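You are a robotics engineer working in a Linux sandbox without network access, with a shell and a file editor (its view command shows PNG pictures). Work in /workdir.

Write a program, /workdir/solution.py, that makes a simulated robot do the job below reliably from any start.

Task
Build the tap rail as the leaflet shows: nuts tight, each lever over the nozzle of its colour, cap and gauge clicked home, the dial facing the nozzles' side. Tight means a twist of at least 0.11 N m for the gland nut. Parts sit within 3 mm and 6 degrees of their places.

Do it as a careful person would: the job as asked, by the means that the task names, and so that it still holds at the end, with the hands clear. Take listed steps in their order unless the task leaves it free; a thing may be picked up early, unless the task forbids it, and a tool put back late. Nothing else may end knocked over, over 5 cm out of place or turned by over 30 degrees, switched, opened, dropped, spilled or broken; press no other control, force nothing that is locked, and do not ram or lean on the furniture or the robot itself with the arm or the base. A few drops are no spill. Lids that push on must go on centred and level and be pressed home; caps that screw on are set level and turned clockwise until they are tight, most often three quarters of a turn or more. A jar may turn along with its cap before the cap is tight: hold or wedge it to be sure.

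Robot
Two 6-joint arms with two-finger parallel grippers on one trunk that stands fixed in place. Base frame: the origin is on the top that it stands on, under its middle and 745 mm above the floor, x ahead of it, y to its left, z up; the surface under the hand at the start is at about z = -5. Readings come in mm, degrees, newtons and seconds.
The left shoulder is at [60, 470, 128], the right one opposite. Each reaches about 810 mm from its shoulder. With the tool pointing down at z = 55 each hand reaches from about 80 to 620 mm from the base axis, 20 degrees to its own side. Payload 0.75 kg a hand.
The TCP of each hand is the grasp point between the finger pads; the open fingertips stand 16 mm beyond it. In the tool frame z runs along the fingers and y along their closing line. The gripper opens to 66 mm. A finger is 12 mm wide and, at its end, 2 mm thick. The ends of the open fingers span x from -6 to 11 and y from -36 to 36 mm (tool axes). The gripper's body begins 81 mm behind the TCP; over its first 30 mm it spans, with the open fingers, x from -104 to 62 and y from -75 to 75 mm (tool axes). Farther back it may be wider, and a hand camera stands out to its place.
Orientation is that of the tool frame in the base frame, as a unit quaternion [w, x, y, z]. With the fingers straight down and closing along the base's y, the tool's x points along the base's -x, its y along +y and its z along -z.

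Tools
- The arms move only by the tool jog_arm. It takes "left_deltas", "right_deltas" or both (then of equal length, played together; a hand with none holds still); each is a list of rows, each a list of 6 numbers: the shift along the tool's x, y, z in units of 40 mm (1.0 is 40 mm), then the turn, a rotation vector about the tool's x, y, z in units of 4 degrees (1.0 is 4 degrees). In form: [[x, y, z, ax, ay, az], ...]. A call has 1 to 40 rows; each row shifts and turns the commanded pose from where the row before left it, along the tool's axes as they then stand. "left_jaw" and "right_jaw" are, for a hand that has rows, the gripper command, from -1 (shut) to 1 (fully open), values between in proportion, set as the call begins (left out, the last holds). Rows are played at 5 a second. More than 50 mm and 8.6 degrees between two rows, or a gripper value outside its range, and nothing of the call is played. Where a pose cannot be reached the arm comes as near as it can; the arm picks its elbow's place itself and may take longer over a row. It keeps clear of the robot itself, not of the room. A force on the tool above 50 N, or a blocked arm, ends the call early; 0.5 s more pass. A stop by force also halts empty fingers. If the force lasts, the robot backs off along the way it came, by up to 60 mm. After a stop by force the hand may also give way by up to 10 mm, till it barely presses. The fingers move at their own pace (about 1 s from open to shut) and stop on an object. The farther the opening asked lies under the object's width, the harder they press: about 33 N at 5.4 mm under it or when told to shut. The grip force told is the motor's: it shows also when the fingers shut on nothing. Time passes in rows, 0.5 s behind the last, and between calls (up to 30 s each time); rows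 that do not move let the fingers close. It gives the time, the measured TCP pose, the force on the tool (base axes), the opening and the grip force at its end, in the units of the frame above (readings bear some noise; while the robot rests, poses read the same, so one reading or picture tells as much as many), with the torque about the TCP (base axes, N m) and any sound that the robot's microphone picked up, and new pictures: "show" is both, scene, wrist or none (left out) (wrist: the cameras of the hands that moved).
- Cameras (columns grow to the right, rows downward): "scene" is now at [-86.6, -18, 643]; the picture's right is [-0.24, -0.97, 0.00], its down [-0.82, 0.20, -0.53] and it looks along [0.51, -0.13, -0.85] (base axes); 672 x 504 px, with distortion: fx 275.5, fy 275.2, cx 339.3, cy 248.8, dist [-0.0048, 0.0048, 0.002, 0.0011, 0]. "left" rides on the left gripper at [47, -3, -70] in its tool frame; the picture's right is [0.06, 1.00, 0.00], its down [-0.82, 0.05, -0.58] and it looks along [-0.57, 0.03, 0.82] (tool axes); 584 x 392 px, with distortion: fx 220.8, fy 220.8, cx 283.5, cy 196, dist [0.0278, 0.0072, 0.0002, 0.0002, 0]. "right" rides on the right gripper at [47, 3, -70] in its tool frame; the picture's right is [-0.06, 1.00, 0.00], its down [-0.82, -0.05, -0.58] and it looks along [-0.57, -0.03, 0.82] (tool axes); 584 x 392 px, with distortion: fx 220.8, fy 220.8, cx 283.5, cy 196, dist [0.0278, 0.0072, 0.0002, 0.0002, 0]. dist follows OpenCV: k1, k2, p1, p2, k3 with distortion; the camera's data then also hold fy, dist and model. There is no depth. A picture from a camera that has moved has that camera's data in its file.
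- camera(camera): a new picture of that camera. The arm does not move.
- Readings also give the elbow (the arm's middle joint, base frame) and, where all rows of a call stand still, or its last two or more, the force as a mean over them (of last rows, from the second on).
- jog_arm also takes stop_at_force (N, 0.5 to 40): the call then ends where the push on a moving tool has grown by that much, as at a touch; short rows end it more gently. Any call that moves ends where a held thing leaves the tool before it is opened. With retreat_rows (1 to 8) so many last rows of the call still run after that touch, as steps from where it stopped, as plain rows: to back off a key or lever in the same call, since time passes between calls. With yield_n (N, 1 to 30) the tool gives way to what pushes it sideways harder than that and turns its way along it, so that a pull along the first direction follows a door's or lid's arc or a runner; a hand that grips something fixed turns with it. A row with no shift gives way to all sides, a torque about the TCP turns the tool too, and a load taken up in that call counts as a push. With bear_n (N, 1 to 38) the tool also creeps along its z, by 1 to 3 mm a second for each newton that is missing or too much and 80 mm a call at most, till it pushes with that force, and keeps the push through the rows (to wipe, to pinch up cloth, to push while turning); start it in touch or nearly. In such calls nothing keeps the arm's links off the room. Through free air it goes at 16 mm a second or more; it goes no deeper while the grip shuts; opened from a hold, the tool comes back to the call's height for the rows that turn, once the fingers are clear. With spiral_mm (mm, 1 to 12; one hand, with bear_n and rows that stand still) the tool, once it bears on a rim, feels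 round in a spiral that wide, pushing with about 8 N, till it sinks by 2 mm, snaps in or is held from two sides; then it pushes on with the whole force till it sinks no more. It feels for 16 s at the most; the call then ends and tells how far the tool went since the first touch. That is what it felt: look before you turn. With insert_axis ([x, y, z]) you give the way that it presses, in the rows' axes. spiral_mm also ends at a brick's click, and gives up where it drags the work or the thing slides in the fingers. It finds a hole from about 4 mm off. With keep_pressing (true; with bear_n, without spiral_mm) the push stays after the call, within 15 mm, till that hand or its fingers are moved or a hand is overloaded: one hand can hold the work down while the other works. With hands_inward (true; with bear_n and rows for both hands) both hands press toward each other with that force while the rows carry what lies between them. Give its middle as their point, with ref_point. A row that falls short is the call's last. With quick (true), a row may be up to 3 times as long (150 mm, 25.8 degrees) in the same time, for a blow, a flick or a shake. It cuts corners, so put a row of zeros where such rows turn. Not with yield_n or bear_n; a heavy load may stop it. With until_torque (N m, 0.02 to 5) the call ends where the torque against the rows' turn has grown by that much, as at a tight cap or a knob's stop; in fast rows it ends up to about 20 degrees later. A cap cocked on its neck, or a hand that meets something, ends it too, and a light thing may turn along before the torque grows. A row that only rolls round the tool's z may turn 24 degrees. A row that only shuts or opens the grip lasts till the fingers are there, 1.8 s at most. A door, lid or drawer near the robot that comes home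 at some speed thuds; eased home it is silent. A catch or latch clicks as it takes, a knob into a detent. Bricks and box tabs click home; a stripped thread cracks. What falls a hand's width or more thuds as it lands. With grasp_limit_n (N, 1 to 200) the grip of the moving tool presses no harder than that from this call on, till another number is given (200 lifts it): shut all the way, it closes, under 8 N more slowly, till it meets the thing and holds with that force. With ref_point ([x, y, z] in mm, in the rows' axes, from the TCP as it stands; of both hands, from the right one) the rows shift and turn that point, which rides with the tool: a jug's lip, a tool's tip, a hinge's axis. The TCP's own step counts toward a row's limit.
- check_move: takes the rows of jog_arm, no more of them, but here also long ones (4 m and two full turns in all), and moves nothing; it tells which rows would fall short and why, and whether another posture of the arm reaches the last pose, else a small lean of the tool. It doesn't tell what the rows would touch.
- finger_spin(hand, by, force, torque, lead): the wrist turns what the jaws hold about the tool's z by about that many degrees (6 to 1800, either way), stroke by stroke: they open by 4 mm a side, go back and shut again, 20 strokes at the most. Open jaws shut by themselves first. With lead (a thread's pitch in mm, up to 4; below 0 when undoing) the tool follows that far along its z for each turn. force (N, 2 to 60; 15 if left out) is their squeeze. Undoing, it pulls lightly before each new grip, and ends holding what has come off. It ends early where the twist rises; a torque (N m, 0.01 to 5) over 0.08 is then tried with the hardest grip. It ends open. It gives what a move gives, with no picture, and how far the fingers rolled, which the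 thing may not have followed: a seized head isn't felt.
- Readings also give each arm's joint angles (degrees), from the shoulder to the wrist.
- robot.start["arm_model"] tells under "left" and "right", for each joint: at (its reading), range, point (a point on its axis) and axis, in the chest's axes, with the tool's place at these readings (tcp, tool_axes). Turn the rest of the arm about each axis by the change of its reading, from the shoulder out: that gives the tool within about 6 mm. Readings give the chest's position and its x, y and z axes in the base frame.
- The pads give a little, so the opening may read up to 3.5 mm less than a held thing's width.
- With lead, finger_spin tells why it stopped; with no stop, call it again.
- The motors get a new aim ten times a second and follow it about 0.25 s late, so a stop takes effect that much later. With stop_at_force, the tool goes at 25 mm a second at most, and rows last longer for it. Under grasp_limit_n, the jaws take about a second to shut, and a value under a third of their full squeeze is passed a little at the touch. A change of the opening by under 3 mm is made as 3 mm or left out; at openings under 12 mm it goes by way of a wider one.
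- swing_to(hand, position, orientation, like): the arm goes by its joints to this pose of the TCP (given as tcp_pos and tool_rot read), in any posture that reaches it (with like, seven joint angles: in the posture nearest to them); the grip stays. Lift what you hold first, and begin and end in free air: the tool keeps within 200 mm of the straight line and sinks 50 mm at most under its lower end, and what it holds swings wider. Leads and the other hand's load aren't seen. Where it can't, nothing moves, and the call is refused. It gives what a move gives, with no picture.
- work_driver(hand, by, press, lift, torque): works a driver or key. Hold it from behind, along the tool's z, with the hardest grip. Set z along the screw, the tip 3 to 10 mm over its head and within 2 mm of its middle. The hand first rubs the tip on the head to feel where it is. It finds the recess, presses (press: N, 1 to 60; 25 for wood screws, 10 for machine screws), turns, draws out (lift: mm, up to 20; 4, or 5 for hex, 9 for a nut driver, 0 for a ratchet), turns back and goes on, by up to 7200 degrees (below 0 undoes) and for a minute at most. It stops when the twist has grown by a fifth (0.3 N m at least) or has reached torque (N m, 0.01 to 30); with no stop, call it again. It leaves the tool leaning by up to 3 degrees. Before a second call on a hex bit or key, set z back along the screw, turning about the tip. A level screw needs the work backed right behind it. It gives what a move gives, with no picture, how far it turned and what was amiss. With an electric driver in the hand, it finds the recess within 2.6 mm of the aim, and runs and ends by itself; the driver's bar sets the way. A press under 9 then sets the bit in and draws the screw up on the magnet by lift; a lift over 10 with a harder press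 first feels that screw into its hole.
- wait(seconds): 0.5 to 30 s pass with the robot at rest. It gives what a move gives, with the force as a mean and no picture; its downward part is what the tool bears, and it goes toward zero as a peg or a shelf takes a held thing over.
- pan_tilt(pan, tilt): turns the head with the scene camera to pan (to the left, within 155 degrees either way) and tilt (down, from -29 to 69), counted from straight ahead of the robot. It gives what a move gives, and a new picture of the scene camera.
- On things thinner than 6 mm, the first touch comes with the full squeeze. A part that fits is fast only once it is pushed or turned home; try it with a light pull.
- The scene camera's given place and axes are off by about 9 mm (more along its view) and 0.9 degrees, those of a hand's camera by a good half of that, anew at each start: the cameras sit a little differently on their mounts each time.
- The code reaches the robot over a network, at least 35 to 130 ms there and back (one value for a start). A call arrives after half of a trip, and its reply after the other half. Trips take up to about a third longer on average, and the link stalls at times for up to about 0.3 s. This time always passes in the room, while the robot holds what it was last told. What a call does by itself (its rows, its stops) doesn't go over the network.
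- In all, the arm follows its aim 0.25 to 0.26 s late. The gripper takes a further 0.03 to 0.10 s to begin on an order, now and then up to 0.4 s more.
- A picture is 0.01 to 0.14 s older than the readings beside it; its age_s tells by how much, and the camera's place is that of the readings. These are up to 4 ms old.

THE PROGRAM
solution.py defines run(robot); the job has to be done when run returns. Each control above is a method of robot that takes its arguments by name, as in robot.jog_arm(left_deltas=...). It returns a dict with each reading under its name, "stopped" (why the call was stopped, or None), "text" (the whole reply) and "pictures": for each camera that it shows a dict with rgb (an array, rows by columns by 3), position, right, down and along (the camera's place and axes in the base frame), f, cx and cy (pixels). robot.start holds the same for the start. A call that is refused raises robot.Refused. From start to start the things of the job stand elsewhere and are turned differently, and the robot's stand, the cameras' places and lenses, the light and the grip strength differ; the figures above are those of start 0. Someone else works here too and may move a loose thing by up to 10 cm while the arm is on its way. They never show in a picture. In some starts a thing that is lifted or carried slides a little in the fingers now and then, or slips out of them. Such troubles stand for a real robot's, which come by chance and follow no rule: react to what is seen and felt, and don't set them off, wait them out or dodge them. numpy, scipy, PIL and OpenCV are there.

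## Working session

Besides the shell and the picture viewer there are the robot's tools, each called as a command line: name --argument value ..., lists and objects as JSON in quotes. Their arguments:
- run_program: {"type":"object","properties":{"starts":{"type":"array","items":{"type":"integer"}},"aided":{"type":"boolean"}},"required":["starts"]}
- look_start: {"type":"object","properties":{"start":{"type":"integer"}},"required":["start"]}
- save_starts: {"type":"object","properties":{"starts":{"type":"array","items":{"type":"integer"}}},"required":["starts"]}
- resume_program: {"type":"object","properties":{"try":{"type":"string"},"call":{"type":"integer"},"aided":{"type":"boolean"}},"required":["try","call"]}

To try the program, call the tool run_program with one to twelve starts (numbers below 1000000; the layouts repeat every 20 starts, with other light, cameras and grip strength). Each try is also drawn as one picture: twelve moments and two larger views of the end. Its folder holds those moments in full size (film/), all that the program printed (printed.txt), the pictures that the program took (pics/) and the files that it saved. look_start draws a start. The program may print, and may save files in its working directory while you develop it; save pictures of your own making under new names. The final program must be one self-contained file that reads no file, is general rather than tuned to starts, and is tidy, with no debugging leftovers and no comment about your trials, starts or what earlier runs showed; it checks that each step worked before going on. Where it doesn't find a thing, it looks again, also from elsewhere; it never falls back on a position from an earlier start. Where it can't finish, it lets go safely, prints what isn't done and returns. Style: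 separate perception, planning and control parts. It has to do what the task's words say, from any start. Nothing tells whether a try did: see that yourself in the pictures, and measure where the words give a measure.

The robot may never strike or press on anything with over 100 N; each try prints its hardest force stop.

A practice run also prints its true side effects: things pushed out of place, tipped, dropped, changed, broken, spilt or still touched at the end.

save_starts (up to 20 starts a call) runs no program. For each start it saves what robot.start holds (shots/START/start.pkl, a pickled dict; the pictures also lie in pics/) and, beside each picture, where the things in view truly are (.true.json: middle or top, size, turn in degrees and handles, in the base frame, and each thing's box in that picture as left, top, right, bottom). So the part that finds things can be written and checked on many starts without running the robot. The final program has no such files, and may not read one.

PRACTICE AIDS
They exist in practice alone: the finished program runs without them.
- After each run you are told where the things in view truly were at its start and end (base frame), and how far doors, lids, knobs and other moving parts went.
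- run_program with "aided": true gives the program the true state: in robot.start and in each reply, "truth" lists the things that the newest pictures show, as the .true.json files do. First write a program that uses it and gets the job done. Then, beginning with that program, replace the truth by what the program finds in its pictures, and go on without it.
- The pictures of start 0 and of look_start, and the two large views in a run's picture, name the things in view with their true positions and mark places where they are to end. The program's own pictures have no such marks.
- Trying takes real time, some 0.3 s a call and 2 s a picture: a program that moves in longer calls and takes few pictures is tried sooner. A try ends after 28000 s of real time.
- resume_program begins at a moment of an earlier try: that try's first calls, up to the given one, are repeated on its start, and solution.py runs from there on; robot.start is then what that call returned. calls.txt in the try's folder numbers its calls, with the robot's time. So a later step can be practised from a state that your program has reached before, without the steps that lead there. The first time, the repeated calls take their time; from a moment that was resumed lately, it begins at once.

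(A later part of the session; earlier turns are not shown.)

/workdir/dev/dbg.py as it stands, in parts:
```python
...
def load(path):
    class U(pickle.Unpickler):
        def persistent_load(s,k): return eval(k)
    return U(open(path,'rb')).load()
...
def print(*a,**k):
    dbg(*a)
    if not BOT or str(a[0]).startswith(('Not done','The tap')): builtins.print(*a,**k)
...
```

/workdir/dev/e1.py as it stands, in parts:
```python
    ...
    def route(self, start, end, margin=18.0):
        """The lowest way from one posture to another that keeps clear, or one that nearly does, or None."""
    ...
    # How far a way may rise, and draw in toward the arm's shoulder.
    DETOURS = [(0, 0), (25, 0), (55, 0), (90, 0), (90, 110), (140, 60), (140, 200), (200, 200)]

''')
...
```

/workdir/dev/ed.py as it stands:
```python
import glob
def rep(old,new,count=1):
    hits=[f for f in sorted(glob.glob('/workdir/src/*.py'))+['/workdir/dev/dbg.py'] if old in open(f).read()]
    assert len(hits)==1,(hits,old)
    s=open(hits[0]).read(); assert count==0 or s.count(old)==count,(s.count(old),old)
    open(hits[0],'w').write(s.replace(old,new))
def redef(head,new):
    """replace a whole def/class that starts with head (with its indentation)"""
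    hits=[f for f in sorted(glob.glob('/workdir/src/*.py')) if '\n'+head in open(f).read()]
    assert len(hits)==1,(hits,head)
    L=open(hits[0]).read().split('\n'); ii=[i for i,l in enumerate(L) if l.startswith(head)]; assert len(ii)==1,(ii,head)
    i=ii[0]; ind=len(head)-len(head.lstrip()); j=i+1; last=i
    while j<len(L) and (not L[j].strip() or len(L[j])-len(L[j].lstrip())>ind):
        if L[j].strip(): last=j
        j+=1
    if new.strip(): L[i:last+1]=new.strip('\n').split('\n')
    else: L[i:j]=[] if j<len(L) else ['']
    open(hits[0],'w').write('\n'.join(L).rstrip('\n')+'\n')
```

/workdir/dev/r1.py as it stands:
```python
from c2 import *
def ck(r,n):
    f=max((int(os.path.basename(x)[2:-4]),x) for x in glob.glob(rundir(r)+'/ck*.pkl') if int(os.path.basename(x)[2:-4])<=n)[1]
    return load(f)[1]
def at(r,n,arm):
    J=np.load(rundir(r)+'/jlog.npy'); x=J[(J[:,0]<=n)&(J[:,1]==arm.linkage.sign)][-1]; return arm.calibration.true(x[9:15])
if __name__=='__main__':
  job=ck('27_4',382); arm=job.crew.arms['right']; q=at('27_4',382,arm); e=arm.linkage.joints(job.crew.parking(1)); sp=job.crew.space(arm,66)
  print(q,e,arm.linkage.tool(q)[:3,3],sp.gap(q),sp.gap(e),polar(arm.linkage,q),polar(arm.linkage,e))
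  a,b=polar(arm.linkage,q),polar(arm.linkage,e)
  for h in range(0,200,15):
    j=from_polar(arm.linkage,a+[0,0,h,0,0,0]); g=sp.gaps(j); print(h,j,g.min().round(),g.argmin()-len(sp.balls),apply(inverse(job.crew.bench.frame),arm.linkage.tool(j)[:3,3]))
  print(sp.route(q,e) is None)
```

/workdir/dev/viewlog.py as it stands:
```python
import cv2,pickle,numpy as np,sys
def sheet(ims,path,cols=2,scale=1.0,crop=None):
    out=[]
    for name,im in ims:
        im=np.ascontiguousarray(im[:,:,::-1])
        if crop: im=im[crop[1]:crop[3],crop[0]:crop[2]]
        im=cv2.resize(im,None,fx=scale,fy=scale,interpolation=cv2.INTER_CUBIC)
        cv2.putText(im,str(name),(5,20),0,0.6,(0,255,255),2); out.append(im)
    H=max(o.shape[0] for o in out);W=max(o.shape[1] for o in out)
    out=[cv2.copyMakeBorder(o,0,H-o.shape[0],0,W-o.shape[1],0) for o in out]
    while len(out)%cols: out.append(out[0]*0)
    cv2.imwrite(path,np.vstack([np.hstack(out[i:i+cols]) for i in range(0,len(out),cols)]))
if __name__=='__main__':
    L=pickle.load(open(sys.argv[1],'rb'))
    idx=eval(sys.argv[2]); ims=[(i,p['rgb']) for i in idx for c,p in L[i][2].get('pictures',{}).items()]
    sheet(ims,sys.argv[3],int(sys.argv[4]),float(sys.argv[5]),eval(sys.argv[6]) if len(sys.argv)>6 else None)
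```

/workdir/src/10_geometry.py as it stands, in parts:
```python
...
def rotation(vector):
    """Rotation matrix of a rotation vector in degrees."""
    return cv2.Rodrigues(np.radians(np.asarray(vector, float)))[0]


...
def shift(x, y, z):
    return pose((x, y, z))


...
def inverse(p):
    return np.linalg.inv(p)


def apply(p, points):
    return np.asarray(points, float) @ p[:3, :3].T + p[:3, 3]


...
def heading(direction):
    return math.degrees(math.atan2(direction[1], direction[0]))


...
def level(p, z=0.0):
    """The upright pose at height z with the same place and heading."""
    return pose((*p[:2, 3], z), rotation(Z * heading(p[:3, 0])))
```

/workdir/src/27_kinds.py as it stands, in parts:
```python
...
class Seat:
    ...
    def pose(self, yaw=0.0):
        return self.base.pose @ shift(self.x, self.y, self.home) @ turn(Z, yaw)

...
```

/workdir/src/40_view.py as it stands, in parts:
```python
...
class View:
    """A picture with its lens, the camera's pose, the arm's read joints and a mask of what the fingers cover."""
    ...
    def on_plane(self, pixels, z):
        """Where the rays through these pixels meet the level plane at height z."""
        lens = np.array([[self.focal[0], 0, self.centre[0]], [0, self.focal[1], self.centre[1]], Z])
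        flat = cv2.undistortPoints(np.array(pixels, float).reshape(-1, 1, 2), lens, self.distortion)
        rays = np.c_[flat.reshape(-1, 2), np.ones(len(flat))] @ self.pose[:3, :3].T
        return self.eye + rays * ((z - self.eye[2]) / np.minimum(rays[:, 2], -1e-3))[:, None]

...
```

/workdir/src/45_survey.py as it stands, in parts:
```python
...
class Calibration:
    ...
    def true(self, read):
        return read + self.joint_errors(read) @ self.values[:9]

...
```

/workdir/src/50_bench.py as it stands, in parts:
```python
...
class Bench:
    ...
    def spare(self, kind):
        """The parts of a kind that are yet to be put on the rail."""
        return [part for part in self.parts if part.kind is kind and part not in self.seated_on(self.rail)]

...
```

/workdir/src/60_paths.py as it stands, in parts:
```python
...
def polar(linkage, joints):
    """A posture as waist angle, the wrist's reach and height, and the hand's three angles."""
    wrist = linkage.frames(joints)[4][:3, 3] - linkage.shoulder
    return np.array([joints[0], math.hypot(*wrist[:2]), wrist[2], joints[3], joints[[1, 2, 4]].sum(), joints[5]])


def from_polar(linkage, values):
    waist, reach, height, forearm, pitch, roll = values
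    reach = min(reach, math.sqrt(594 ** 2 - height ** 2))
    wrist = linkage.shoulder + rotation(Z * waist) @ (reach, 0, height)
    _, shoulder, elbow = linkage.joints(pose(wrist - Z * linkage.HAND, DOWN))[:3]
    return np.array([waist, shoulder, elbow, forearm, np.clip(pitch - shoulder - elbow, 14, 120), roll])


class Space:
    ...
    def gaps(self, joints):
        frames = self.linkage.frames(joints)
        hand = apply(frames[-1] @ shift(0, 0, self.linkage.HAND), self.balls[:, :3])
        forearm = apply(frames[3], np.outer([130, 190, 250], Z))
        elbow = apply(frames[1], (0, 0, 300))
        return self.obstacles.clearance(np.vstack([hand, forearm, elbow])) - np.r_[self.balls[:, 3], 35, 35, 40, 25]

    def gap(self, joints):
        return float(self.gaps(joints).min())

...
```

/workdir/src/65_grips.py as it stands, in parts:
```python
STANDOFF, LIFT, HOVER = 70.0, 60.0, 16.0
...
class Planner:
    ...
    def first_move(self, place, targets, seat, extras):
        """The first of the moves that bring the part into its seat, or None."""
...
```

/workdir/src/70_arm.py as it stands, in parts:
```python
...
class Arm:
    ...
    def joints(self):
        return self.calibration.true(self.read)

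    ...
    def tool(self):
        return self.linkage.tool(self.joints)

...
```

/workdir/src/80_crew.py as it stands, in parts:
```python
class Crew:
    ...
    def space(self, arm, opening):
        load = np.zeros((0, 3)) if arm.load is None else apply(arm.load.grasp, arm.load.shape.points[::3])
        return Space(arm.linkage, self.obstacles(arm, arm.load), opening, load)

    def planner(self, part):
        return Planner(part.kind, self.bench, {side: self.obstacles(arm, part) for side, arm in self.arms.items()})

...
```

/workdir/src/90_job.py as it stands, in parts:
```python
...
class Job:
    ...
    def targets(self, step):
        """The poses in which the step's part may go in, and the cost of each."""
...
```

run_program --starts '[57,59,66,61,62,65,67,68]' --aided true

```text
start 57: the program ran to its end; ended at 1133 s after 608 calls; force stops 0; side effects: none; picture: runs/031_start57/film.png
truly, at the start (base frame, mm): tap rail middle [260.0, 7.0, 18.0], turned 163.0 degrees; taper plug middle [352.0, 344.0, 28.0], turned -23.0 degrees; red tap lever middle [398.0, -254.0, 8.0], turned 142.0 degrees; taper plug middle [249.0, 271.0, 28.0], turned 145.0 degrees; yellow tap lever middle [266.0, -303.0, 8.0], turned 99.0 degrees; taper plug middle [405.0, 229.0, 0.0], turned -86.0 degrees; blue tap lever middle [302.0, -222.0, 8.0], turned -15.0 degrees; gland nut middle [201.0, 339.0, 8.0], turned 52.0 degrees; gland nut middle [167.0, 160.0, 8.0], turned -111.0 degrees; gland nut middle [281.0, 197.0, 8.0], turned 75.0 degrees; blanking cap middle [104.0, 256.0, 1.0], turned -75.0 degrees; pressure gauge middle [322.0, -358.0, 12.0], turned -101.0 degrees; tap rail leaflet middle [532.0, 2.0, 123.0], turned -86.0 degrees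; tap rail parts board middle [249.0, 254.0, 4.0], turned -88.0 degrees; tap rail parts board middle [296.0, -309.0, 3.0], turned -84.0 degrees
truly, at the end (base frame, mm): tap rail middle [260.0, 7.0, 18.0], turned 163.0 degrees; taper plug middle [259.0, 6.0, 47.0], turned -17.0 degrees; red tap lever middle [329.0, 4.0, 69.0], turned 163.0 degrees; taper plug middle [323.0, -13.0, 47.0], turned 163.0 degrees; yellow tap lever middle [264.0, 24.0, 69.0], turned 163.0 degrees; taper plug middle [197.0, 26.0, 47.0], turned 163.0 degrees; blue tap lever middle [202.0, 44.0, 69.0], turned 163.0 degrees; gland nut middle [260.0, 7.0, 44.0], turned 4.0 degrees; gland nut middle [323.0, -13.0, 44.0], turned -114.0 degrees; gland nut middle [197.0, 26.0, 44.0], turned 60.0 degrees; blanking cap middle [374.0, -29.0, 34.0], turned -66.0 degrees; pressure gauge middle [145.0, 42.0, 58.0], turned 163.0 degrees; tap rail parts board middle [296.0, -309.0, 3.0], turned -84.0 degrees; tap rail parts board middle [249.0, 254.0, 4.0], turned -88.0 degrees
The tap rail is built.

start 59: the program ran to its end; ended at 1335 s after 708 calls; force stops 0; side effects: none; picture: runs/031_start59/film.png
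truly, at the start (base frame, mm): tap rail middle [307.0, 2.0, 20.0], turned 6.0 degrees; taper plug middle [399.0, 388.0, 30.0], turned -173.0 degrees; red tap lever middle [311.0, -289.0, 10.0], turned 94.0 degrees; taper plug middle [464.0, 300.0, 3.0], turned -94.0 degrees; yellow tap lever middle [337.0, -364.0, 10.0], turned 20.0 degrees; taper plug middle [413.0, 325.0, 30.0], turned -166.0 degrees; blue tap lever middle [398.0, -191.0, 10.0], turned -107.0 degrees; gland nut middle [438.0, 212.0, 7.0], turned -178.0 degrees; gland nut middle [308.0, 303.0, 10.0], turned 13.0 degrees; gland nut middle [280.0, 204.0, 10.0], turned 136.0 degrees; blanking cap middle [180.0, 299.0, 3.0], turned 124.0 degrees; pressure gauge middle [451.0, -319.0, 14.0], turned 105.0 degrees; tap rail parts board middle [315.0, 287.0, 6.0], turned -83.0 degrees; tap rail parts board middle [394.0, -288.0, 5.0], turned -82.0 degrees; tap rail leaflet middle [623.0, -50.0, 125.0], turned -78.0 degrees
truly, at the end (base frame, mm): tap rail middle [306.0, 4.0, 20.0], turned 6.0 degrees; red tap lever middle [242.0, -21.0, 71.0], turned 6.0 degrees; taper plug middle [372.0, 11.0, 49.0], turned -174.0 degrees; yellow tap lever middle [309.0, -14.0, 71.0], turned 7.0 degrees; blue tap lever middle [374.0, -7.0, 71.0], turned 6.0 degrees; gland nut middle [372.0, 11.0, 46.0], turned 143.0 degrees; gland nut middle [306.0, 4.0, 46.0], turned -9.0 degrees; gland nut middle [241.0, -4.0, 46.0], turned 104.0 degrees; blanking cap middle [187.0, -9.0, 36.0], turned 111.0 degrees; pressure gauge middle [426.0, 17.0, 60.0], turned 6.0 degrees; tap rail parts board middle [315.0, 287.0, 6.0], turned -83.0 degrees; tap rail parts board middle [394.0, -288.0, 5.0], turned -82.0 degrees
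The tap rail is built.

start 66: the program ran to its end; ended at 1122 s after 591 calls; force stops 0; side effects: none; picture: runs/031_start66/film.png
truly, at the start (base frame, mm): tap rail middle [282.0, -24.0, 18.0], turned -33.0 degrees; taper plug middle [489.0, 216.0, 1.0], turned -91.0 degrees; red tap lever middle [403.0, -392.0, 8.0], turned -129.0 degrees; taper plug middle [296.0, 257.0, 29.0], turned 141.0 degrees; yellow tap lever middle [253.0, -396.0, 8.0], turned -109.0 degrees; taper plug middle [244.0, 168.0, 29.0], turned 62.0 degrees; blue tap lever middle [264.0, -294.0, 8.0], turned -170.0 degrees; gland nut middle [345.0, 364.0, 6.0], turned -120.0 degrees; gland nut middle [418.0, 150.0, 7.0], turned -130.0 degrees; gland nut middle [354.0, 130.0, -2.0], turned -64.0 degrees; blanking cap middle [264.0, 332.0, 12.0], turned 164.0 degrees; pressure gauge middle [338.0, -220.0, 12.0], turned -57.0 degrees; tap rail parts board middle [319.0, -301.0, 4.0], turned -93.0 degrees; tap rail parts board middle [353.0, 258.0, 4.0], turned -93.0 degrees; tap rail leaflet middle [612.0, 7.0, 124.0], turned -92.0 degrees
truly, at the end (base frame, mm): tap rail middle [282.0, -24.0, 18.0], turned -33.0 degrees; taper plug middle [337.0, -60.0, 48.0], turned -33.0 degrees; red tap lever middle [217.0, -2.0, 70.0], turned -34.0 degrees; taper plug middle [227.0, 13.0, 48.0], turned 146.0 degrees; yellow tap lever middle [272.0, -38.0, 70.0], turned -33.0 degrees; taper plug middle [282.0, -23.0, 48.0], turned -33.0 degrees; blue tap lever middle [328.0, -75.0, 70.0], turned -33.0 degrees; gland nut middle [227.0, 12.0, 44.0], turned 151.0 degrees; gland nut middle [282.0, -24.0, 44.0], turned -148.0 degrees; gland nut middle [337.0, -60.0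, 44.0], turned -96.0 degrees; blanking cap middle [182.0, 42.0, 35.0], turned 132.0 degrees; pressure gauge middle [382.0, -90.0, 58.0], turned -33.0 degrees; tap rail parts board middle [319.0, -301.0, 4.0], turned -94.0 degrees; tap rail parts board middle [353.0, 258.0, 4.0], turned -93.0 degrees
The tap rail is built.

start 61: the program ran to its end; ended at 1399 s after 804 calls; force stops 0; side effects: none; picture: runs/031_start61/film.png
truly, at the start (base frame, mm): tap rail middle [272.0, -47.0, 27.0], turned -19.0 degrees; taper plug middle [352.0, 256.0, 37.0], turned 84.0 degrees; red tap lever middle [466.0, -436.0, 17.0], turned -90.0 degrees; taper plug middle [409.0, 172.0, 37.0], turned -136.0 degrees; yellow tap lever middle [229.0, -250.0, 9.0], turned -95.0 degrees; taper plug middle [366.0, 177.0, 37.0], turned -51.0 degrees; blue tap lever middle [393.0, -270.0, 17.0], turned -59.0 degrees; gland nut middle [272.0, 319.0, 14.0], turned 13.0 degrees; gland nut middle [390.0, 318.0, 17.0], turned 46.0 degrees; gland nut middle [248.0, 117.0, 17.0], turned 10.0 degrees; blanking cap middle [153.0, 225.0, 10.0], turned 27.0 degrees; pressure gauge middle [327.0, -438.0, 21.0], turned 129.0 degrees; tap rail parts board middle [311.0, 215.0, 13.0], turned -87.0 degrees; tap rail parts board middle [363.0, -351.0, 12.0], turned -89.0 degrees; tap rail leaflet middle [585.0, -80.0, 132.0], turned -86.0 degrees
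truly, at the end (base frame, mm): tap rail middle [272.0, -47.0, 27.0], turned -19.0 degrees; taper plug middle [335.0, -68.0, 56.0], turned -19.0 degrees; red tap lever middle [204.0, -42.0, 78.0], turned -18.0 degrees; taper plug middle [210.0, -25.0, 56.0], turned 162.0 degrees; yellow tap lever middle [267.0, -64.0, 78.0], turned -19.0 degrees; taper plug middle [272.0, -47.0, 56.0], turned -19.0 degrees; blue tap lever middle [329.0, -85.0, 78.0], turned -19.0 degrees; gland nut middle [272.0, -47.0, 53.0], turned -93.0 degrees; gland nut middle [210.0, -25.0, 53.0], turned -19.0 degrees; gland nut middle [334.0, -68.0, 53.0], turned 12.0 degrees; blanking cap middle [159.0, -8.0, 43.0], turned 20.0 degrees; pressure gauge middle [386.0, -86.0, 67.0], turned -19.0 degrees; tap rail parts board middle [363.0, -364.0, 12.0], turned -90.0 degrees; tap rail parts board middle [311.0, 215.0, 13.0], turned -87.0 degrees
The tap rail is built.

start 62: the program ran to its end; ended at 1290 s after 767 calls; force stops 0; side effects: none; picture: runs/031_start62/film.png
truly, at the start (base frame, mm): tap rail middle [259.0, 62.0, 20.0], turned -159.0 degrees; taper plug middle [288.0, 366.0, 30.0], turned 28.0 degrees; red tap lever middle [260.0, -111.0, 10.0], turned -86.0 degrees; taper plug middle [404.0, 308.0, 30.0], turned 142.0 degrees; yellow tap lever middle [306.0, -293.0, 10.0], turned -116.0 degrees; taper plug middle [208.0, 298.0, 30.0], turned -5.0 degrees; blue tap lever middle [349.0, -214.0, 7.0], turned 99.0 degrees; gland nut middle [328.0, 458.0, 6.0], turned 176.0 degrees; gland nut middle [258.0, 465.0, 7.0], turned 155.0 degrees; gland nut middle [285.0, 313.0, 10.0], turned -32.0 degrees; blanking cap middle [240.0, 387.0, 13.0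], turned 75.0 degrees; pressure gauge middle [271.0, -179.0, 14.0], turned 150.0 degrees; tap rail leaflet middle [528.0, 38.0, 125.0], turned -97.0 degrees; tap rail parts board middle [299.0, 351.0, 6.0], turned -97.0 degrees; tap rail parts board middle [228.0, -204.0, 5.0], turned -97.0 degrees
truly, at the end (base frame, mm): tap rail middle [258.0, 63.0, 20.0], turned -159.0 degrees; red tap lever middle [314.0, 103.0, 71.0], turned -159.0 degrees; taper plug middle [197.0, 39.0, 49.0], turned 22.0 degrees; yellow tap lever middle [252.0, 80.0, 71.0], turned -159.0 degrees; taper plug middle [259.0, 63.0, 49.0], turned 21.0 degrees; blue tap lever middle [191.0, 56.0, 71.0], turned -158.0 degrees; gland nut middle [320.0, 86.0, 46.0], turned 105.0 degrees; gland nut middle [197.0, 39.0, 46.0], turned 49.0 degrees; gland nut middle [258.0, 63.0, 46.0], turned -63.0 degrees; blanking cap middle [371.0, 105.0, 36.0], turned 48.0 degrees; pressure gauge middle [146.0, 20.0, 60.0], turned -159.0 degrees; tap rail parts board middle [299.0, 351.0, 6.0], turned -97.0 degrees; tap rail parts board middle [228.0, -204.0, 5.0], turned -97.0 degrees
The tap rail is built.

start 65: the program ran to its end; ended at 1142 s after 597 calls; force stops 0; side effects: none; picture: runs/031_start65/film.png
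truly, at the start (base frame, mm): tap rail middle [306.0, 104.0, 24.0], turned 13.0 degrees; taper plug middle [450.0, 373.0, 34.0], turned 78.0 degrees; red tap lever middle [372.0, -136.0, 14.0], turned -32.0 degrees; taper plug middle [432.0, 324.0, 34.0], turned 170.0 degrees; yellow tap lever middle [234.0, -207.0, 14.0], turned -44.0 degrees; taper plug middle [465.0, 268.0, 34.0], turned 164.0 degrees; blue tap lever middle [332.0, -306.0, 14.0], turned -139.0 degrees; gland nut middle [514.0, 394.0, 11.0], turned -135.0 degrees; gland nut middle [361.0, 423.0, 14.0], turned 98.0 degrees; gland nut middle [379.0, 232.0, 4.0], turned -141.0 degrees; blanking cap middle [283.0, 392.0, 17.0], turned 102.0 degrees; pressure gauge middle [218.0, -303.0, 16.0], turned 31.0 degrees; tap rail parts board middle [387.0, 364.0, 10.0], turned -104.0 degrees; tap rail parts board middle [248.0, -198.0, 9.0], turned -102.0 degrees; tap rail leaflet middle [575.0, 8.0, 129.0], turned -103.0 degrees
truly, at the end (base frame, mm): tap rail middle [306.0, 104.0, 24.0], turned 13.0 degrees; taper plug middle [241.0, 89.0, 53.0], turned 13.0 degrees; red tap lever middle [246.0, 71.0, 75.0], turned 13.0 degrees; taper plug middle [306.0, 104.0, 53.0], turned -168.0 degrees; yellow tap lever middle [309.0, 86.0, 75.0], turned 12.0 degrees; taper plug middle [370.0, 120.0, 53.0], turned -166.0 degrees; blue tap lever middle [374.0, 102.0, 75.0], turned 14.0 degrees; gland nut middle [306.0, 104.0, 50.0], turned 178.0 degrees; gland nut middle [241.0, 89.0, 50.0], turned 37.0 degrees; gland nut middle [370.0, 119.0, 50.0], turned -144.0 degrees; blanking cap middle [189.0, 76.0, 40.0], turned 44.0 degrees; pressure gauge middle [218.0, -303.0, 16.0], turned 31.0 degrees; tap rail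 parts board middle [387.0, 364.0, 10.0], turned -104.0 degrees; tap rail parts board middle [248.0, -198.0, 9.0], turned -102.0 degrees
Not done: pressure gauge, clicked home

start 67: the program ran to its end; ended at 1517 s after 713 calls; force stops 0; side effects: none; picture: runs/031_start67/film.png
truly, at the start (base frame, mm): tap rail middle [329.0, -65.0, 23.0], turned -97.0 degrees; taper plug middle [413.0, 177.0, 33.0], turned -180.0 degrees; red tap lever middle [365.0, -416.0, 13.0], turned 156.0 degrees; taper plug middle [475.0, 227.0, 5.0], turned -102.0 degrees; yellow tap lever middle [437.0, -411.0, 10.0], turned 40.0 degrees; taper plug middle [401.0, 218.0, 33.0], turned -54.0 degrees; blue tap lever middle [406.0, -272.0, 13.0], turned -66.0 degrees; gland nut middle [291.0, 295.0, 13.0], turned -13.0 degrees; gland nut middle [213.0, 213.0, 9.0], turned -104.0 degrees; gland nut middle [303.0, 167.0, 13.0], turned -33.0 degrees; blanking cap middle [238.0, 319.0, 16.0], turned -93.0 degrees; pressure gauge middle [235.0, -279.0, 17.0], turned 2.0 degrees; tap rail parts board middle [331.0, 220.0, 9.0], turned -91.0 degrees; tap rail leaflet middle [578.0, -55.0, 128.0], turned -85.0 degrees; tap rail parts board middle [319.0, -340.0, 8.0], turned -91.0 degrees
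truly, at the end (base frame, mm): tap rail middle [329.0, -66.0, 23.0], turned -97.0 degrees; taper plug middle [329.0, -65.0, 52.0], turned 83.0 degrees; red tap lever middle [319.0, 2.0, 74.0], turned -97.0 degrees; taper plug middle [321.0, -132.0, 52.0], turned -97.0 degrees; yellow tap lever middle [311.0, -63.0, 74.0], turned -97.0 degrees; taper plug middle [337.0, 0.0, 52.0], turned -97.0 degrees; blue tap lever middle [303.0, -129.0, 74.0], turned -97.0 degrees; gland nut middle [337.0, 0.0, 49.0], turned -55.0 degrees; gland nut middle [321.0, -131.0, 49.0], turned -61.0 degrees; gland nut middle [329.0, -66.0, 49.0], turned -62.0 degrees; blanking cap middle [344.0, 53.0, 39.0], turned -112.0 degrees; pressure gauge middle [314.0, -185.0, 63.0], turned -96.0 degrees; tap rail parts board middle [319.0, -340.0, 8.0], turned -91.0 degrees; tap rail parts board middle [331.0, 220.0, 9.0], turned -91.0 degrees
The tap rail is built.

start 68: the program ran to its end; ended at 1023 s after 564 calls; force stops 0; side effects: none; picture: runs/031_start68/film.png
truly, at the start (base frame, mm): tap rail middle [308.0, 48.0, 26.0], turned 173.0 degrees; taper plug middle [439.0, 381.0, 37.0], turned -130.0 degrees; red tap lever middle [421.0, -122.0, 15.0], turned -159.0 degrees; taper plug middle [488.0, 326.0, 10.0], turned -85.0 degrees; yellow tap lever middle [316.0, -226.0, 16.0], turned 160.0 degrees; taper plug middle [282.0, 322.0, 37.0], turned -168.0 degrees; blue tap lever middle [440.0, -296.0, 16.0], turned 2.0 degrees; gland nut middle [342.0, 437.0, 13.0], turned -69.0 degrees; gland nut middle [314.0, 377.0, 16.0], turned 102.0 degrees; gland nut middle [346.0, 234.0, 16.0], turned 26.0 degrees; blanking cap middle [197.0, 374.0,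 10.0], turned 59.0 degrees; pressure gauge middle [479.0, -190.0, 20.0], turned -128.0 degrees; tap rail parts board middle [380.0, -232.0, 12.0], turned -85.0 degrees; tap rail parts board middle [334.0, 326.0, 12.0], turned -85.0 degrees; tap rail leaflet middle [630.0, 31.0, 132.0], turned -85.0 degrees
truly, at the end (base frame, mm): tap rail middle [308.0, 48.0, 26.0], turned 173.0 degrees; taper plug middle [308.0, 48.0, 56.0], turned 173.0 degrees; red tap lever middle [376.0, 58.0, 78.0], turned 172.0 degrees; taper plug middle [242.0, 57.0, 56.0], turned 173.0 degrees; yellow tap lever middle [310.0, 66.0, 78.0], turned 173.0 degrees; taper plug middle [373.0, 40.0, 56.0], turned 172.0 degrees; blue tap lever middle [244.0, 75.0, 78.0], turned 173.0 degrees; gland nut middle [373.0, 40.0, 52.0], turned -145.0 degrees; gland nut middle [308.0, 48.0, 52.0], turned 57.0 degrees; gland nut middle [242.0, 57.0, 52.0], turned -5.0 degrees; blanking cap middle [427.0, 33.0, 43.0], turned 126.0 degrees; pressure gauge middle [188.0, 63.0, 66.0], turned 173.0 degrees; tap rail parts board middle [334.0, 326.0, 12.0], turned -85.0 degrees; tap rail parts board middle [380.0, -232.0, 12.0], turned -85.0 degrees
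The tap rail is built.
```

```bash
cd /workdir/dev; for s in 57 59 66 61 62 65 67 68; do echo "## $s"; grep -B1 "SETBACK" ../runs/031_start$s/log.txt | grep -v "^--" | cut -c1-170 | head -14; grep CHANGED ../runs/031_start$s/log.txt | cut -c1-150 | head -8; tail -1 ../runs/031_start$s/log.txt; done
```

```text
## 57
608 total real 1249 cpu 127
## 59
153 nut of the red tap, tight: stopped in row 6 (left hand): the held thing left the tool; the commanded pose is now the measured one
153 SETBACK _play < _play2 < _play3 < follow < slide < pick < bring < advance < do
154 nut of the red tap, tight: the gland nut slipped out of the fingers
154 SETBACK lose < check_grip < free_hand < advance < do
162 nut of the red tap, tight: the gland nut lies otherwise than it seemed
162 SETBACK reach < grasp < pick < bring < advance < do
339 nut of the blue tap, tight: the gland nut lies otherwise than it seemed
339 SETBACK reach < grasp < pick < bring < advance < do
514 blue lever over its nozzle: the blue lever is no longer where it was
514 SETBACK lose < locate < reach < grasp < pick < bring < advance < do
617 pressure gauge, clicked home: the rail or a board is no longer where it was
617 SETBACK sight_base < take_aim < insert < set_in < bring < advance < do
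514 CHANGED blue tap lever [398.0 -191.0 10.0] -107.00 0 -> [356.0 -269.0 10.0] -94.00 0
679 CHANGED tap rail [307.0 2.0 20.0] 6.00 0 -> [306.0 4.0 20.0] 6.00 0
708 total real 1405 cpu 149
## 66
591 total real 1212 cpu 126
## 61
601 blue lever over its nozzle: the blue lever doesn't go into its seat
601 SETBACK insert < set_in < bring < advance < do
659 blanking cap, clicked home: the blanking cap is no longer where it was
659 SETBACK lose < locate < reach < grasp < pick < bring < advance < do
480 CHANGED pressure gauge [327.0 -438.0 21.0] 129.00 90 -> [325.0 -445.0 21.0] 128.00 90
480 CHANGED tap rail parts board [363.0 -351.0 12.0] -89.00 0 -> [363.0 -359.0 12.0] -91.00 0
659 CHANGED blanking cap [153.0 225.0 10.0] 27.00 0 -> [123.0 278.0 10.0] 27.00 0
710 CHANGED tap rail parts board [363.0 -359.0 12.0] -91.00 0 -> [365.0 -364.0 12.0] -90.00 0
732 CHANGED tap rail parts board [365.0 -364.0 12.0] -90.00 0 -> [363.0 -364.0 12.0] -90.00 0
804 total real 1477 cpu 140
## 62
695 pressure gauge, clicked home: the pressure gauge doesn't go into its seat
695 SETBACK insert < set_in < bring < advance < do
767 total real 1442 cpu 123
## 65
400 yellow lever over its nozzle: no free way for the right arm
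400 SETBACK travel < look_from < reach < grasp < pick < bring < advance < do
408 yellow lever over its nozzle: no free way for the right arm
408 SETBACK travel < look_from < reach < grasp < pick < bring < advance < do
416 yellow lever over its nozzle: no free way for the right arm
416 SETBACK travel < look_from < reach < grasp < pick < bring < advance < do
424 yellow lever over its nozzle: no free way for the right arm
424 SETBACK travel < look_from < reach < grasp < pick < bring < advance < do
432 yellow lever over its nozzle: no free way for the right arm
432 SETBACK travel < look_from < reach < grasp < pick < bring < advance < do
440 yellow lever over its nozzle: no free way for the right arm
440 SETBACK travel < look_from < reach < grasp < pick < bring < advance < do
581 pressure gauge, clicked home: no free way for the right arm
581 SETBACK travel < look_from < reach < grasp < pick < bring < advance < do
597 total real 1254 cpu 181
## 67
229 nut of the yellow tap, tight: the gland nut is no longer where it was
229 SETBACK lose < locate < reach < grasp < pick < bring < advance < do
335 nut of the blue tap, tight: no free way for the left arm
335 SETBACK travel < look_from < put < bring < advance < do
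497 blue lever over its nozzle: the blue lever is no longer where it was
497 SETBACK lose < locate < reach < grasp < pick < bring < advance < do
568 pressure gauge, clicked home: the pressure gauge lies otherwise than it seemed
568 SETBACK reach < grasp < pick < bring < advance < do
569 pressure gauge, clicked home: the pressure gauge lies otherwise than it seemed
569 SETBACK reach < grasp < pick < bring < advance < do
571 pressure gauge, clicked home: a pose is out of the right arm's reach
571 SETBACK _play < _play2 < _play3 < follow < slide < reach < grasp < pick < bring < advance < do
576 pressure gauge, clicked home: the pressure gauge is no longer where it was
576 SETBACK lose < locate < reach < grasp < pick < bring < advance < do
713 total real 1480 cpu 180
## 68
436 blue lever over its nozzle: the blue lever can't be taken as it seems to lie
436 SETBACK lose < choose_move < bring < advance < do
564 total real 1094 cpu 117
```

```bash
cd /workdir/dev && awk '$1>=398 && $1<=401 || $1>=440 && $1<=450 || $1>=578' ../runs/031_start65/log.txt | grep -v "END\|low" | cut -c1-200 | head -40; grep -n "def keep_out_shape" -A16 ../src/25_models.py; grep -n "def robot_shape" -A16 ../src/25_models.py; grep -n "def room_shape" -A14 ../src/25_models.py
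```

```text
398 inspect taper plug q 0.84 73 [-0.3 0.1 -0.3 -0.2 0.3 -4.3] yaw8 tilt0 T[-1.9 -2.9 1.6] yaw-169 tilt0
398 sits taper plug [-0.1 -0.3 -0.0 -0.2 0.2 -6.3]
400 SETBACK travel < look_from < reach < grasp < pick < bring < advance < do
440 SETBACK travel < look_from < reach < grasp < pick < bring < advance < do
446 inspect taper plug q 0.86 79 [0.0 0.0 0.3 -0.2 -0.4 2.7] yaw14 tilt0 T[-1.9 -3.0 1.4] yaw-169 tilt0
446 sits taper plug [0.1 -0.0 0.2 -0.1 -0.3 0.0]
578 inspect blanking cap q 0.94 82 [0.3 0.2 -0.0 -0.9 -0.8 0.6] yaw15 tilt1 T[-2.6 -1.3 2.0] yaw44 tilt0
578 sits blanking cap [-0.1 -0.1 -0.4 -0.2 -0.8 0.9]
578 ===== pressure gauge, clicked home real 1153 cpu 121 sim 1058.5
578 MOVE pressure gauge [226.6 -307.5 8.0] right hold (0 0 51.50) tilts 16 5 open 64.50 to [40.1 -148.4 6.2] table cost 12.77 cpu 122
581 pressure gauge, clicked home: no free way for the right arm
581 SETBACK travel < look_from < reach < grasp < pick < bring < advance < do
584 MOVE pressure gauge [226.6 -307.5 8.0] right hold (0 0 51.50) tilts 2 10 open 64.50 to [40.1 -148.4 6.2] table cost 12.22 cpu 124
584 pressure gauge, clicked home: no free way for the right arm
584 SETBACK travel < look_from < reach < grasp < pick < bring < advance < do
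584 MOVE pressure gauge [226.6 -307.5 8.0] right hold (0 0 51.50) tilts 2 10 open 64.50 to [40.1 -148.4 6.2] table cost 12.22 cpu 126
584 pressure gauge, clicked home: no free way for the right arm
584 SETBACK travel < look_from < reach < grasp < pick < bring < advance < do
584 MOVE pressure gauge [226.6 -307.5 8.0] right hold (0 0 51.50) tilts 16 5 open 64.50 to [40.1 -148.4 6.2] table cost 12.77 cpu 128
584 pressure gauge, clicked home: no free way for the right arm
584 SETBACK travel < look_from < reach < grasp < pick < bring < advance < do
584 MOVE pressure gauge [226.6 -307.5 8.0] right hold (0 0 51.50) tilts 13 5 open 64.50 to [40.1 -148.4 6.2] table cost 13.44 cpu 130
584 pressure gauge, clicked home: no free way for the right arm
584 SETBACK travel < look_from < reach < grasp < pick < bring < advance < do
584 MOVE pressure gauge [226.6 -307.5 8.0] right hold (0 0 51.50) tilts 22 30 open 64.50 to [40.1 -148.4 6.2] table cost 14.04 cpu 132
584 pressure gauge, clicked home: no free way for the right arm
584 SETBACK travel < look_from < reach < grasp < pick < bring < advance < do
584 MOVE pressure gauge [226.6 -307.5 8.0] right hold (0 0 51.50) tilts 27 15 open 64.50 to [40.1 -148.4 6.2] table cost 12.99 cpu 134
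584 pressure gauge, clicked home: no free way for the right arm
584 SETBACK travel < look_from < reach < grasp < pick < bring < advance < do
584 MOVE pressure gauge [226.6 -307.5 8.0] right hold (0 0 51.50) tilts 22 30 open 64.50 to [40.1 -148.4 6.2] table cost 14.04 cpu 136
584 pressure gauge, clicked home: no free way for the right arm
584 SETBACK travel < look_from < reach < grasp < pick < bring < advance < do
584 MOVE pressure gauge [226.6 -307.5 8.0] right hold (0 0 51.50) tilts 14 5 open 56.50 to [100.5 -16.7 6.2] table cost 14.48 cpu 138
584 pressure gauge, clicked home: no free way for the right arm
584 SETBACK travel < look_from < reach < grasp < pick < bring < advance < do
584 MOVE pressure gauge [226.6 -307.5 8.0] right hold (0 0 51.50) tilts 16 5 open 64.50 to [40.1 -148.4 6.2] table cost 14.27 cpu 140
584 pressure gauge, clicked home: no free way for the right arm
584 SETBACK travel < look_from < reach < grasp < pick < bring < advance < do
584 ===== pressure gauge, clicked home real 1179 cpu 141 sim 1070.0
82:def keep_out_shape():
83-    """The room around its pole and its feet into which the robot lets no hand go."""
84-    s = robot_shape()
85-    for y in (-470, 470):
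86-        s.cone(110, 0, 110, 86, 0, shift(60, y, 0))
87-        s.cone(86, 86, 86, 165, 0, shift(60, y, 0))
88-    return s
89-
90-
91-def room_shape():
92-    """The table under the middle of the work place, and the bounds that the arms stay within."""
93-    s = Shape()
94-    s.box((-1000, -1000, -100), (1000, 1000, 0))
95-    s.box((345, -1000, 0), (1000, 1000, 1000))
96-    for y in (-1000, 710):
97-        s.box((-1000, y, 0), (1000, y + 290, 1000))
98-    return s
70:def robot_shape():
71-    """What stands of the robot on the table: the head's pole and the arms' feet."""
72-    s = Shape()
73-    s.cone(62, -10, 62, 25)
74-    s.cone(40, 25, 40, 650)
75-    for y in (-470, 470):
76-        s.box((-140, y - 110, -10), (176, y + 110, 4))
77-        s.cone(104, 0, 104, 22, 0, shift(60, y, 0))
78-        s.cone(76, 22, 76, 165, 0, shift(60, y, 0))
79-    return s
80-
81-
82-def keep_out_shape():
83-    """The room around its pole and its feet into which the robot lets no hand go."""
84-    s = robot_shape()
85-    for y in (-470, 470):
86-        s.cone(110, 0, 110, 86, 0, shift(60, y, 0))
91:def room_shape():
92-    """The table under the middle of the work place, and the bounds that the arms stay within."""
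93-    s = Shape()
94-    s.box((-1000, -1000, -100), (1000, 1000, 0))
95-    s.box((345, -1000, 0), (1000, 1000, 1000))
96-    for y in (-1000, 710):
97-        s.box((-1000, y, 0), (1000, y + 290, 1000))
98-    return s
99-
100-
101-def plug_shape():
102-    """A plug. Its stem ends in a flat key whose long side runs along y, like the plug's bore."""
103-    s = Shape()
104-    s.cone(8.5, 0, 10, 24, 8)
105-    s.cone(5.95, 24, 5.95, 45, 7)
```

```bash
cd /workdir/dev && cat > r2.py <<'E'
from r1 import *
r,n=sys.argv[1],int(sys.argv[2])
job=ck(r,n); b=job.crew.bench
step=[s for s in job.steps if s not in job.done][0]; T,E=job.targets(step)
g=b.spare(step.seat.kind)[0]; m=job.crew.planner(g).first_move(g.pose,T,step.seat,E)
arm=job.crew.arms[m.side]; q=at(r,n,arm); e=arm.linkage.joints(g.pose@m.tool@shift(0,0,-STANDOFF)); sp=job.crew.space(arm,66)
print(q,e,sp.gap(q),sp.gap(e),sp.gaps(e).argmin()-len(sp.balls),sp.gaps(q).argmin()-len(sp.balls),polar(arm.linkage,q),polar(arm.linkage,e))
p=sp.route(q,e); print(p is None)
a,b=polar(arm.linkage,q),polar(arm.linkage,e)
for s in np.linspace(0,1,12):
    j=from_polar(arm.linkage,a+s*(b-a)); g=sp.gaps(j); print(j.round(),g.min().round(),g.argmin()-len(sp.balls))
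E
python r2.py 31_65 584;  python r2.py 31_65 400 | head -3
```

```text
[ 18.33 -24.12  89.61  -0.23 114.59  18.13] [ 41.06 -18.73 137.64   2.05  59.72 137.9 ] 18.67931239421614 4.883366159152388 3 3 [ 18.33 205.14 422.77  -0.23 180.08  18.13] [ 41.06 223.11 158.36   2.05 178.63 137.9 ]
True
[ 18. -24.  90.  -0. 115.  18.] 19.0 3
[ 20. -26.  96.  -0. 110.  29.] 11.0 3
[ 22. -27. 101.   0. 105.  40.] 4.0 3
[ 25. -27. 106.   0. 101.  51.] -2.0 3
[ 27. -28. 111.   1.  96.  62.] -7.0 3
[ 29. -28. 116.   1.  91.  73.] -10.0 3
[ 31. -27. 120.   1.  86.  83.] -13.0 3
[ 33. -27. 124.   1.  81.  94.] -14.0 3
[ 35. -25. 128.   1.  76. 105.] -13.0 3
[ 37. -24. 132.   2.  71. 116.] -10.0 3
[ 39. -21. 135.   2.  65. 127.] -4.0 3
[ 41. -19. 138.   2.  60. 138.] 5.0 3
[ 18.75 -28.08 106.69  -0.24 101.35  18.82] [ 61.13 -16.45 139.13 -11.44  33.69  23.39] 7.969985218739453 1.4890371865200223 3 3 [ 18.75 205.82 352.19  -0.24 179.95  18.82] [ 61.13 225.09 142.69 -11.44 156.38  23.39]
True
[ 19. -28. 107.  -0. 101.  19.] 8.0 3
```

```bash
cd /workdir && for d in runs/*; do n=$(grep -c pan_tilt $d/calls.txt 2>/dev/null); [ "$n" -gt 3 ] && echo $d $n; done; ls *.png dev/*.png 2>/dev/null | head -30; grep -l "elbow" dev/*.py
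```

```text
v.png
v2.png
dev/x7.pybash: [: : integer expected
```

```bash
cd /workdir && python - <<'E'
import cv2,numpy as np
ims=[cv2.imread(f'shots/{s}/pics/000_scene.png') for s in (0,5,12,9)]
cv2.imwrite('v.png',np.vstack([np.hstack(ims[:2]),np.hstack(ims[2:])]))
E
```

```text
(no output)
```

View /workdir/v.png

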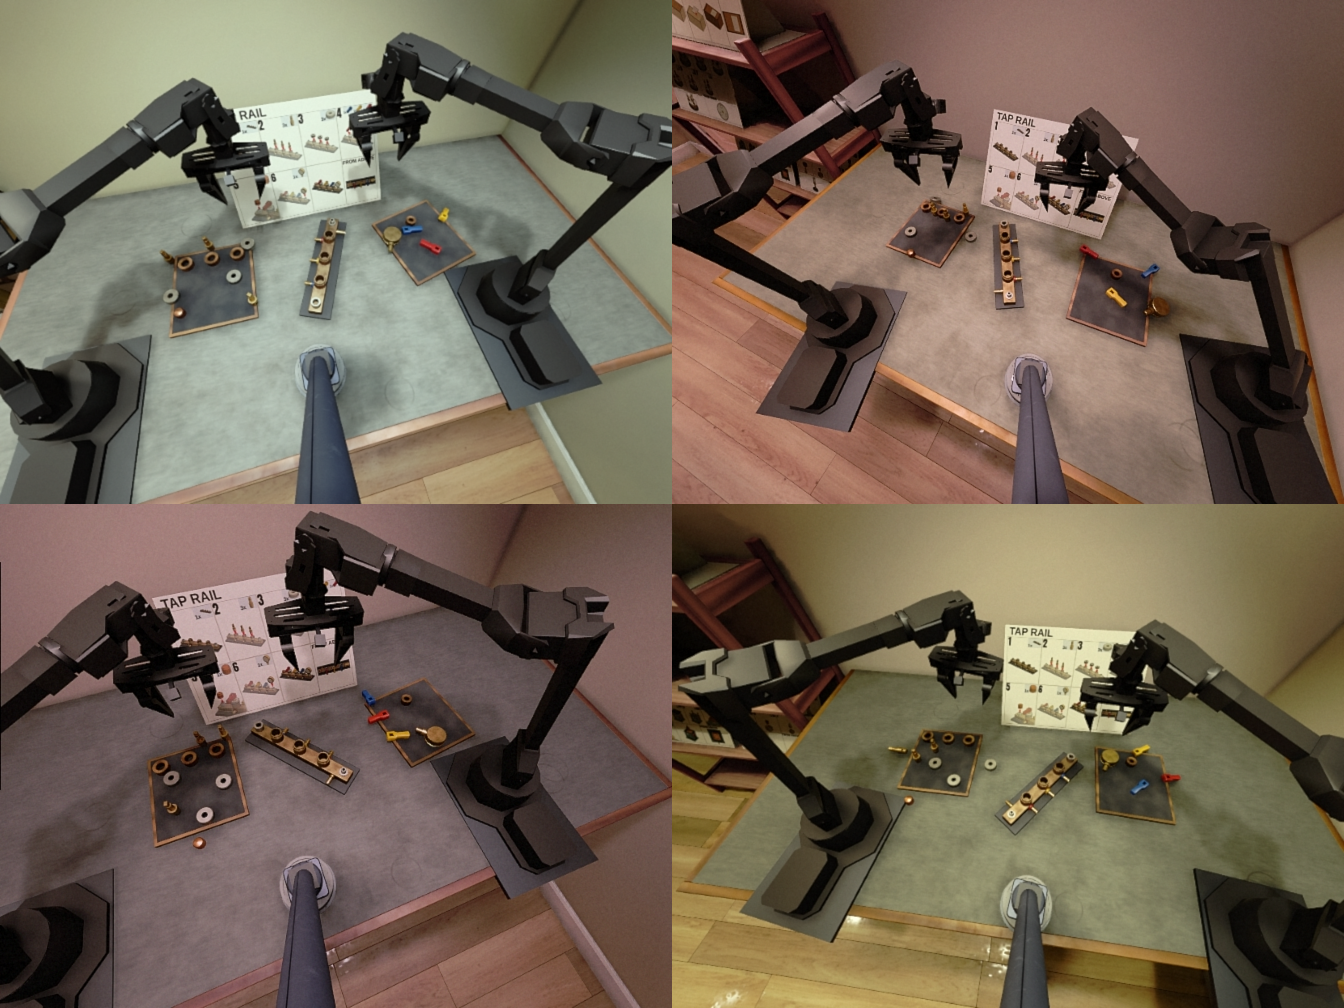

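```bash
cd /workdir/dev && cat > w1.py <<'E'
from c2 import *
for s,px in ((0,[(499,135),(671,335),(15,212),(5,300)]),(5,[(620,246),(631,400),(44,279),(208,148)]),(12,[(494,86),(671,235)]),(9,[(158,166),(10,390)])):
    st=pickle.load(open(f'/workdir/shots/{s}/start.pkl','rb')); v=View(st['pictures']['scene'])
    T=json.load(open(f'/workdir/shots/{s}/pics/000_scene.true.json')); T=T if isinstance(T,list) else T['things']
    B=sorted([np.array(t['centre'],float) for t in T if 'board' in t['name']],key=lambda p:-p[1]); z=[t for t in T if t['name']=='tap rail'][0]['foot_top_z'][0]
    F=level(pose((B[0]+B[1])/2,rotation(Z*(heading(B[0]-B[1])-90))),z)
    print(s,apply(inverse(F),v.on_plane(np.array(px,float),z))[:,:2].round().tolist(), apply(inverse(F),[(60,-470,0),(60,470,0),(-140,-580,0)])[:,:2].round().tolist())
    if s==0: print('floor', apply(inverse(F),v.on_plane(np.array([(530,412),(605,500)],float),-745))[:,:2].round().tolist())
E
python w1.py
```

```text
0 [[365.0, -761.0], [-389.0, -729.0], [425.0, 861.0], [113.0, 788.0]] [[-217.0, -402.0], [-194.0, 538.0], [-420.0, -507.0]]
floor [[-537.0, -750.0], [-853.0, -844.0]]
5 [[377.0, -777.0], [-82.0, -719.0], [-357.0, 730.0], [312.0, 698.0]] [[-117.0, -599.0], [-343.0, 314.0], [-285.0, -753.0]]
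12 [[395.0, -770.0], [-275.0, -827.0]] [[-229.0, -364.0], [-232.0, 576.0], [-428.0, -475.0]]
9 [[328.0, 842.0], [-443.0, 751.0]] [[-335.0, -483.0], [-232.0, 452.0], [-546.0, -570.0]]
```

```bash
cd /workdir/dev && cat > e9.py <<'E'
from ed import *
rep("""    DETOURS = [(0, 0), (25, 0), (55, 0), (90, 0), (90, 110), (140, 60), (140, 200), (200, 200)]
""","""    DETOURS = [(0, 0), (25, 0), (55, 0), (90, 0), (10, -70), (90, 110), (55, -130), (140, 60), (140, 200), (200, 200)]
""")
E
PYTHONPATH=. python3 e9.py; python r2.py 31_65 584 | sed -n 2p;  python r2.py 31_65 400 | sed -n 2p; awk '$1>=325 && $1<=338' ../runs/031_start67/log.txt | grep -v "END\|low" | cut -c1-200 | head -20
```

```text
True
True
325 inspect gland nut q 0.71 104 [-0.0 -0.1 -1.7 -0.6 0.3 -1.0] yaw-98 tilt1 T[-0.3 0.2 2.3] yaw-62 tilt0
325 sits gland nut [0.0 0.0 -1.4 0.0 -0.9 -0.3]
325 ===== nut of the blue tap, tight real 828 cpu 119 sim 720.7
325 MOVE gland nut [154.5 244.2 -3.2] left hold (0 0 7) tilts 0 0 open 52 to [146.4 -56.0 -7.9] table cost 4.65 cpu 125
329 locate gland nut q 0.73 150 [0.7 0.6 2.7 0.1 -0.0 -0.0] yaw-0 tilt0 T[-4.2 -1.8 3.5] yaw-114 tilt0
330 locate gland nut q 0.68 148 [0.1 0.3 0.7 0.3 -0.2 -0.0] yaw-0 tilt0 T[-4.3 -2.0 2.7] yaw-114 tilt0
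333 reached err [-0.4 0.5 -0.3 0.3 0.2 -0.3] F [0.7 -1.6 2.4] T -0.06 w 52.00 roll 84
335 in hand gland nut q 0.75 185 [0.1 0.1 -0.8 -0.2 0.4 0.1] yaw-0 tilt1 T[-3.5 -0.9 1.3] yaw-114 tilt0
335 nut of the blue tap, tight: no free way for the left arm
335 SETBACK travel < look_from < put < bring < advance < do
338 in hand gland nut q 0.61 129 [0.0 0.0 0.1 -0.0 0.2 0.1] yaw75 tilt0 T[-0.7 -1.5 3.6] yaw-38 tilt0
```

```bash
cd /workdir/dev && cat >> r2.py <<'E'
for rise,inward in (10,-70),(55,-130):
    up, over = (np.r_[p[0], max(p[1] - inward, min(p[1], 260)), min(max(a[2], b[2]) + rise, 430), p[3:]] for p in (a, b))
    for p,q in (a,up),(up,over),(over,b): print([round(sp.gap(from_polar(arm.linkage,p+s*(q-p)))) for s in np.linspace(0,1,8)])
E
python r2.py 31_65 584 | tail -6
```

```text
[19, 23, 28, 33, 38, 43, 48, 53]
[53, 52, 51, 51, 50, 50, 51, 51]
[51, 32, 17, 7, 0, -3, -2, 5]
[19, 27, 36, 45, 55, 65, 69, 53]
[53, 62, 71, 86, 95, 98, 101, 105]
[105, 74, 51, 33, 20, 11, 5, 5]
```

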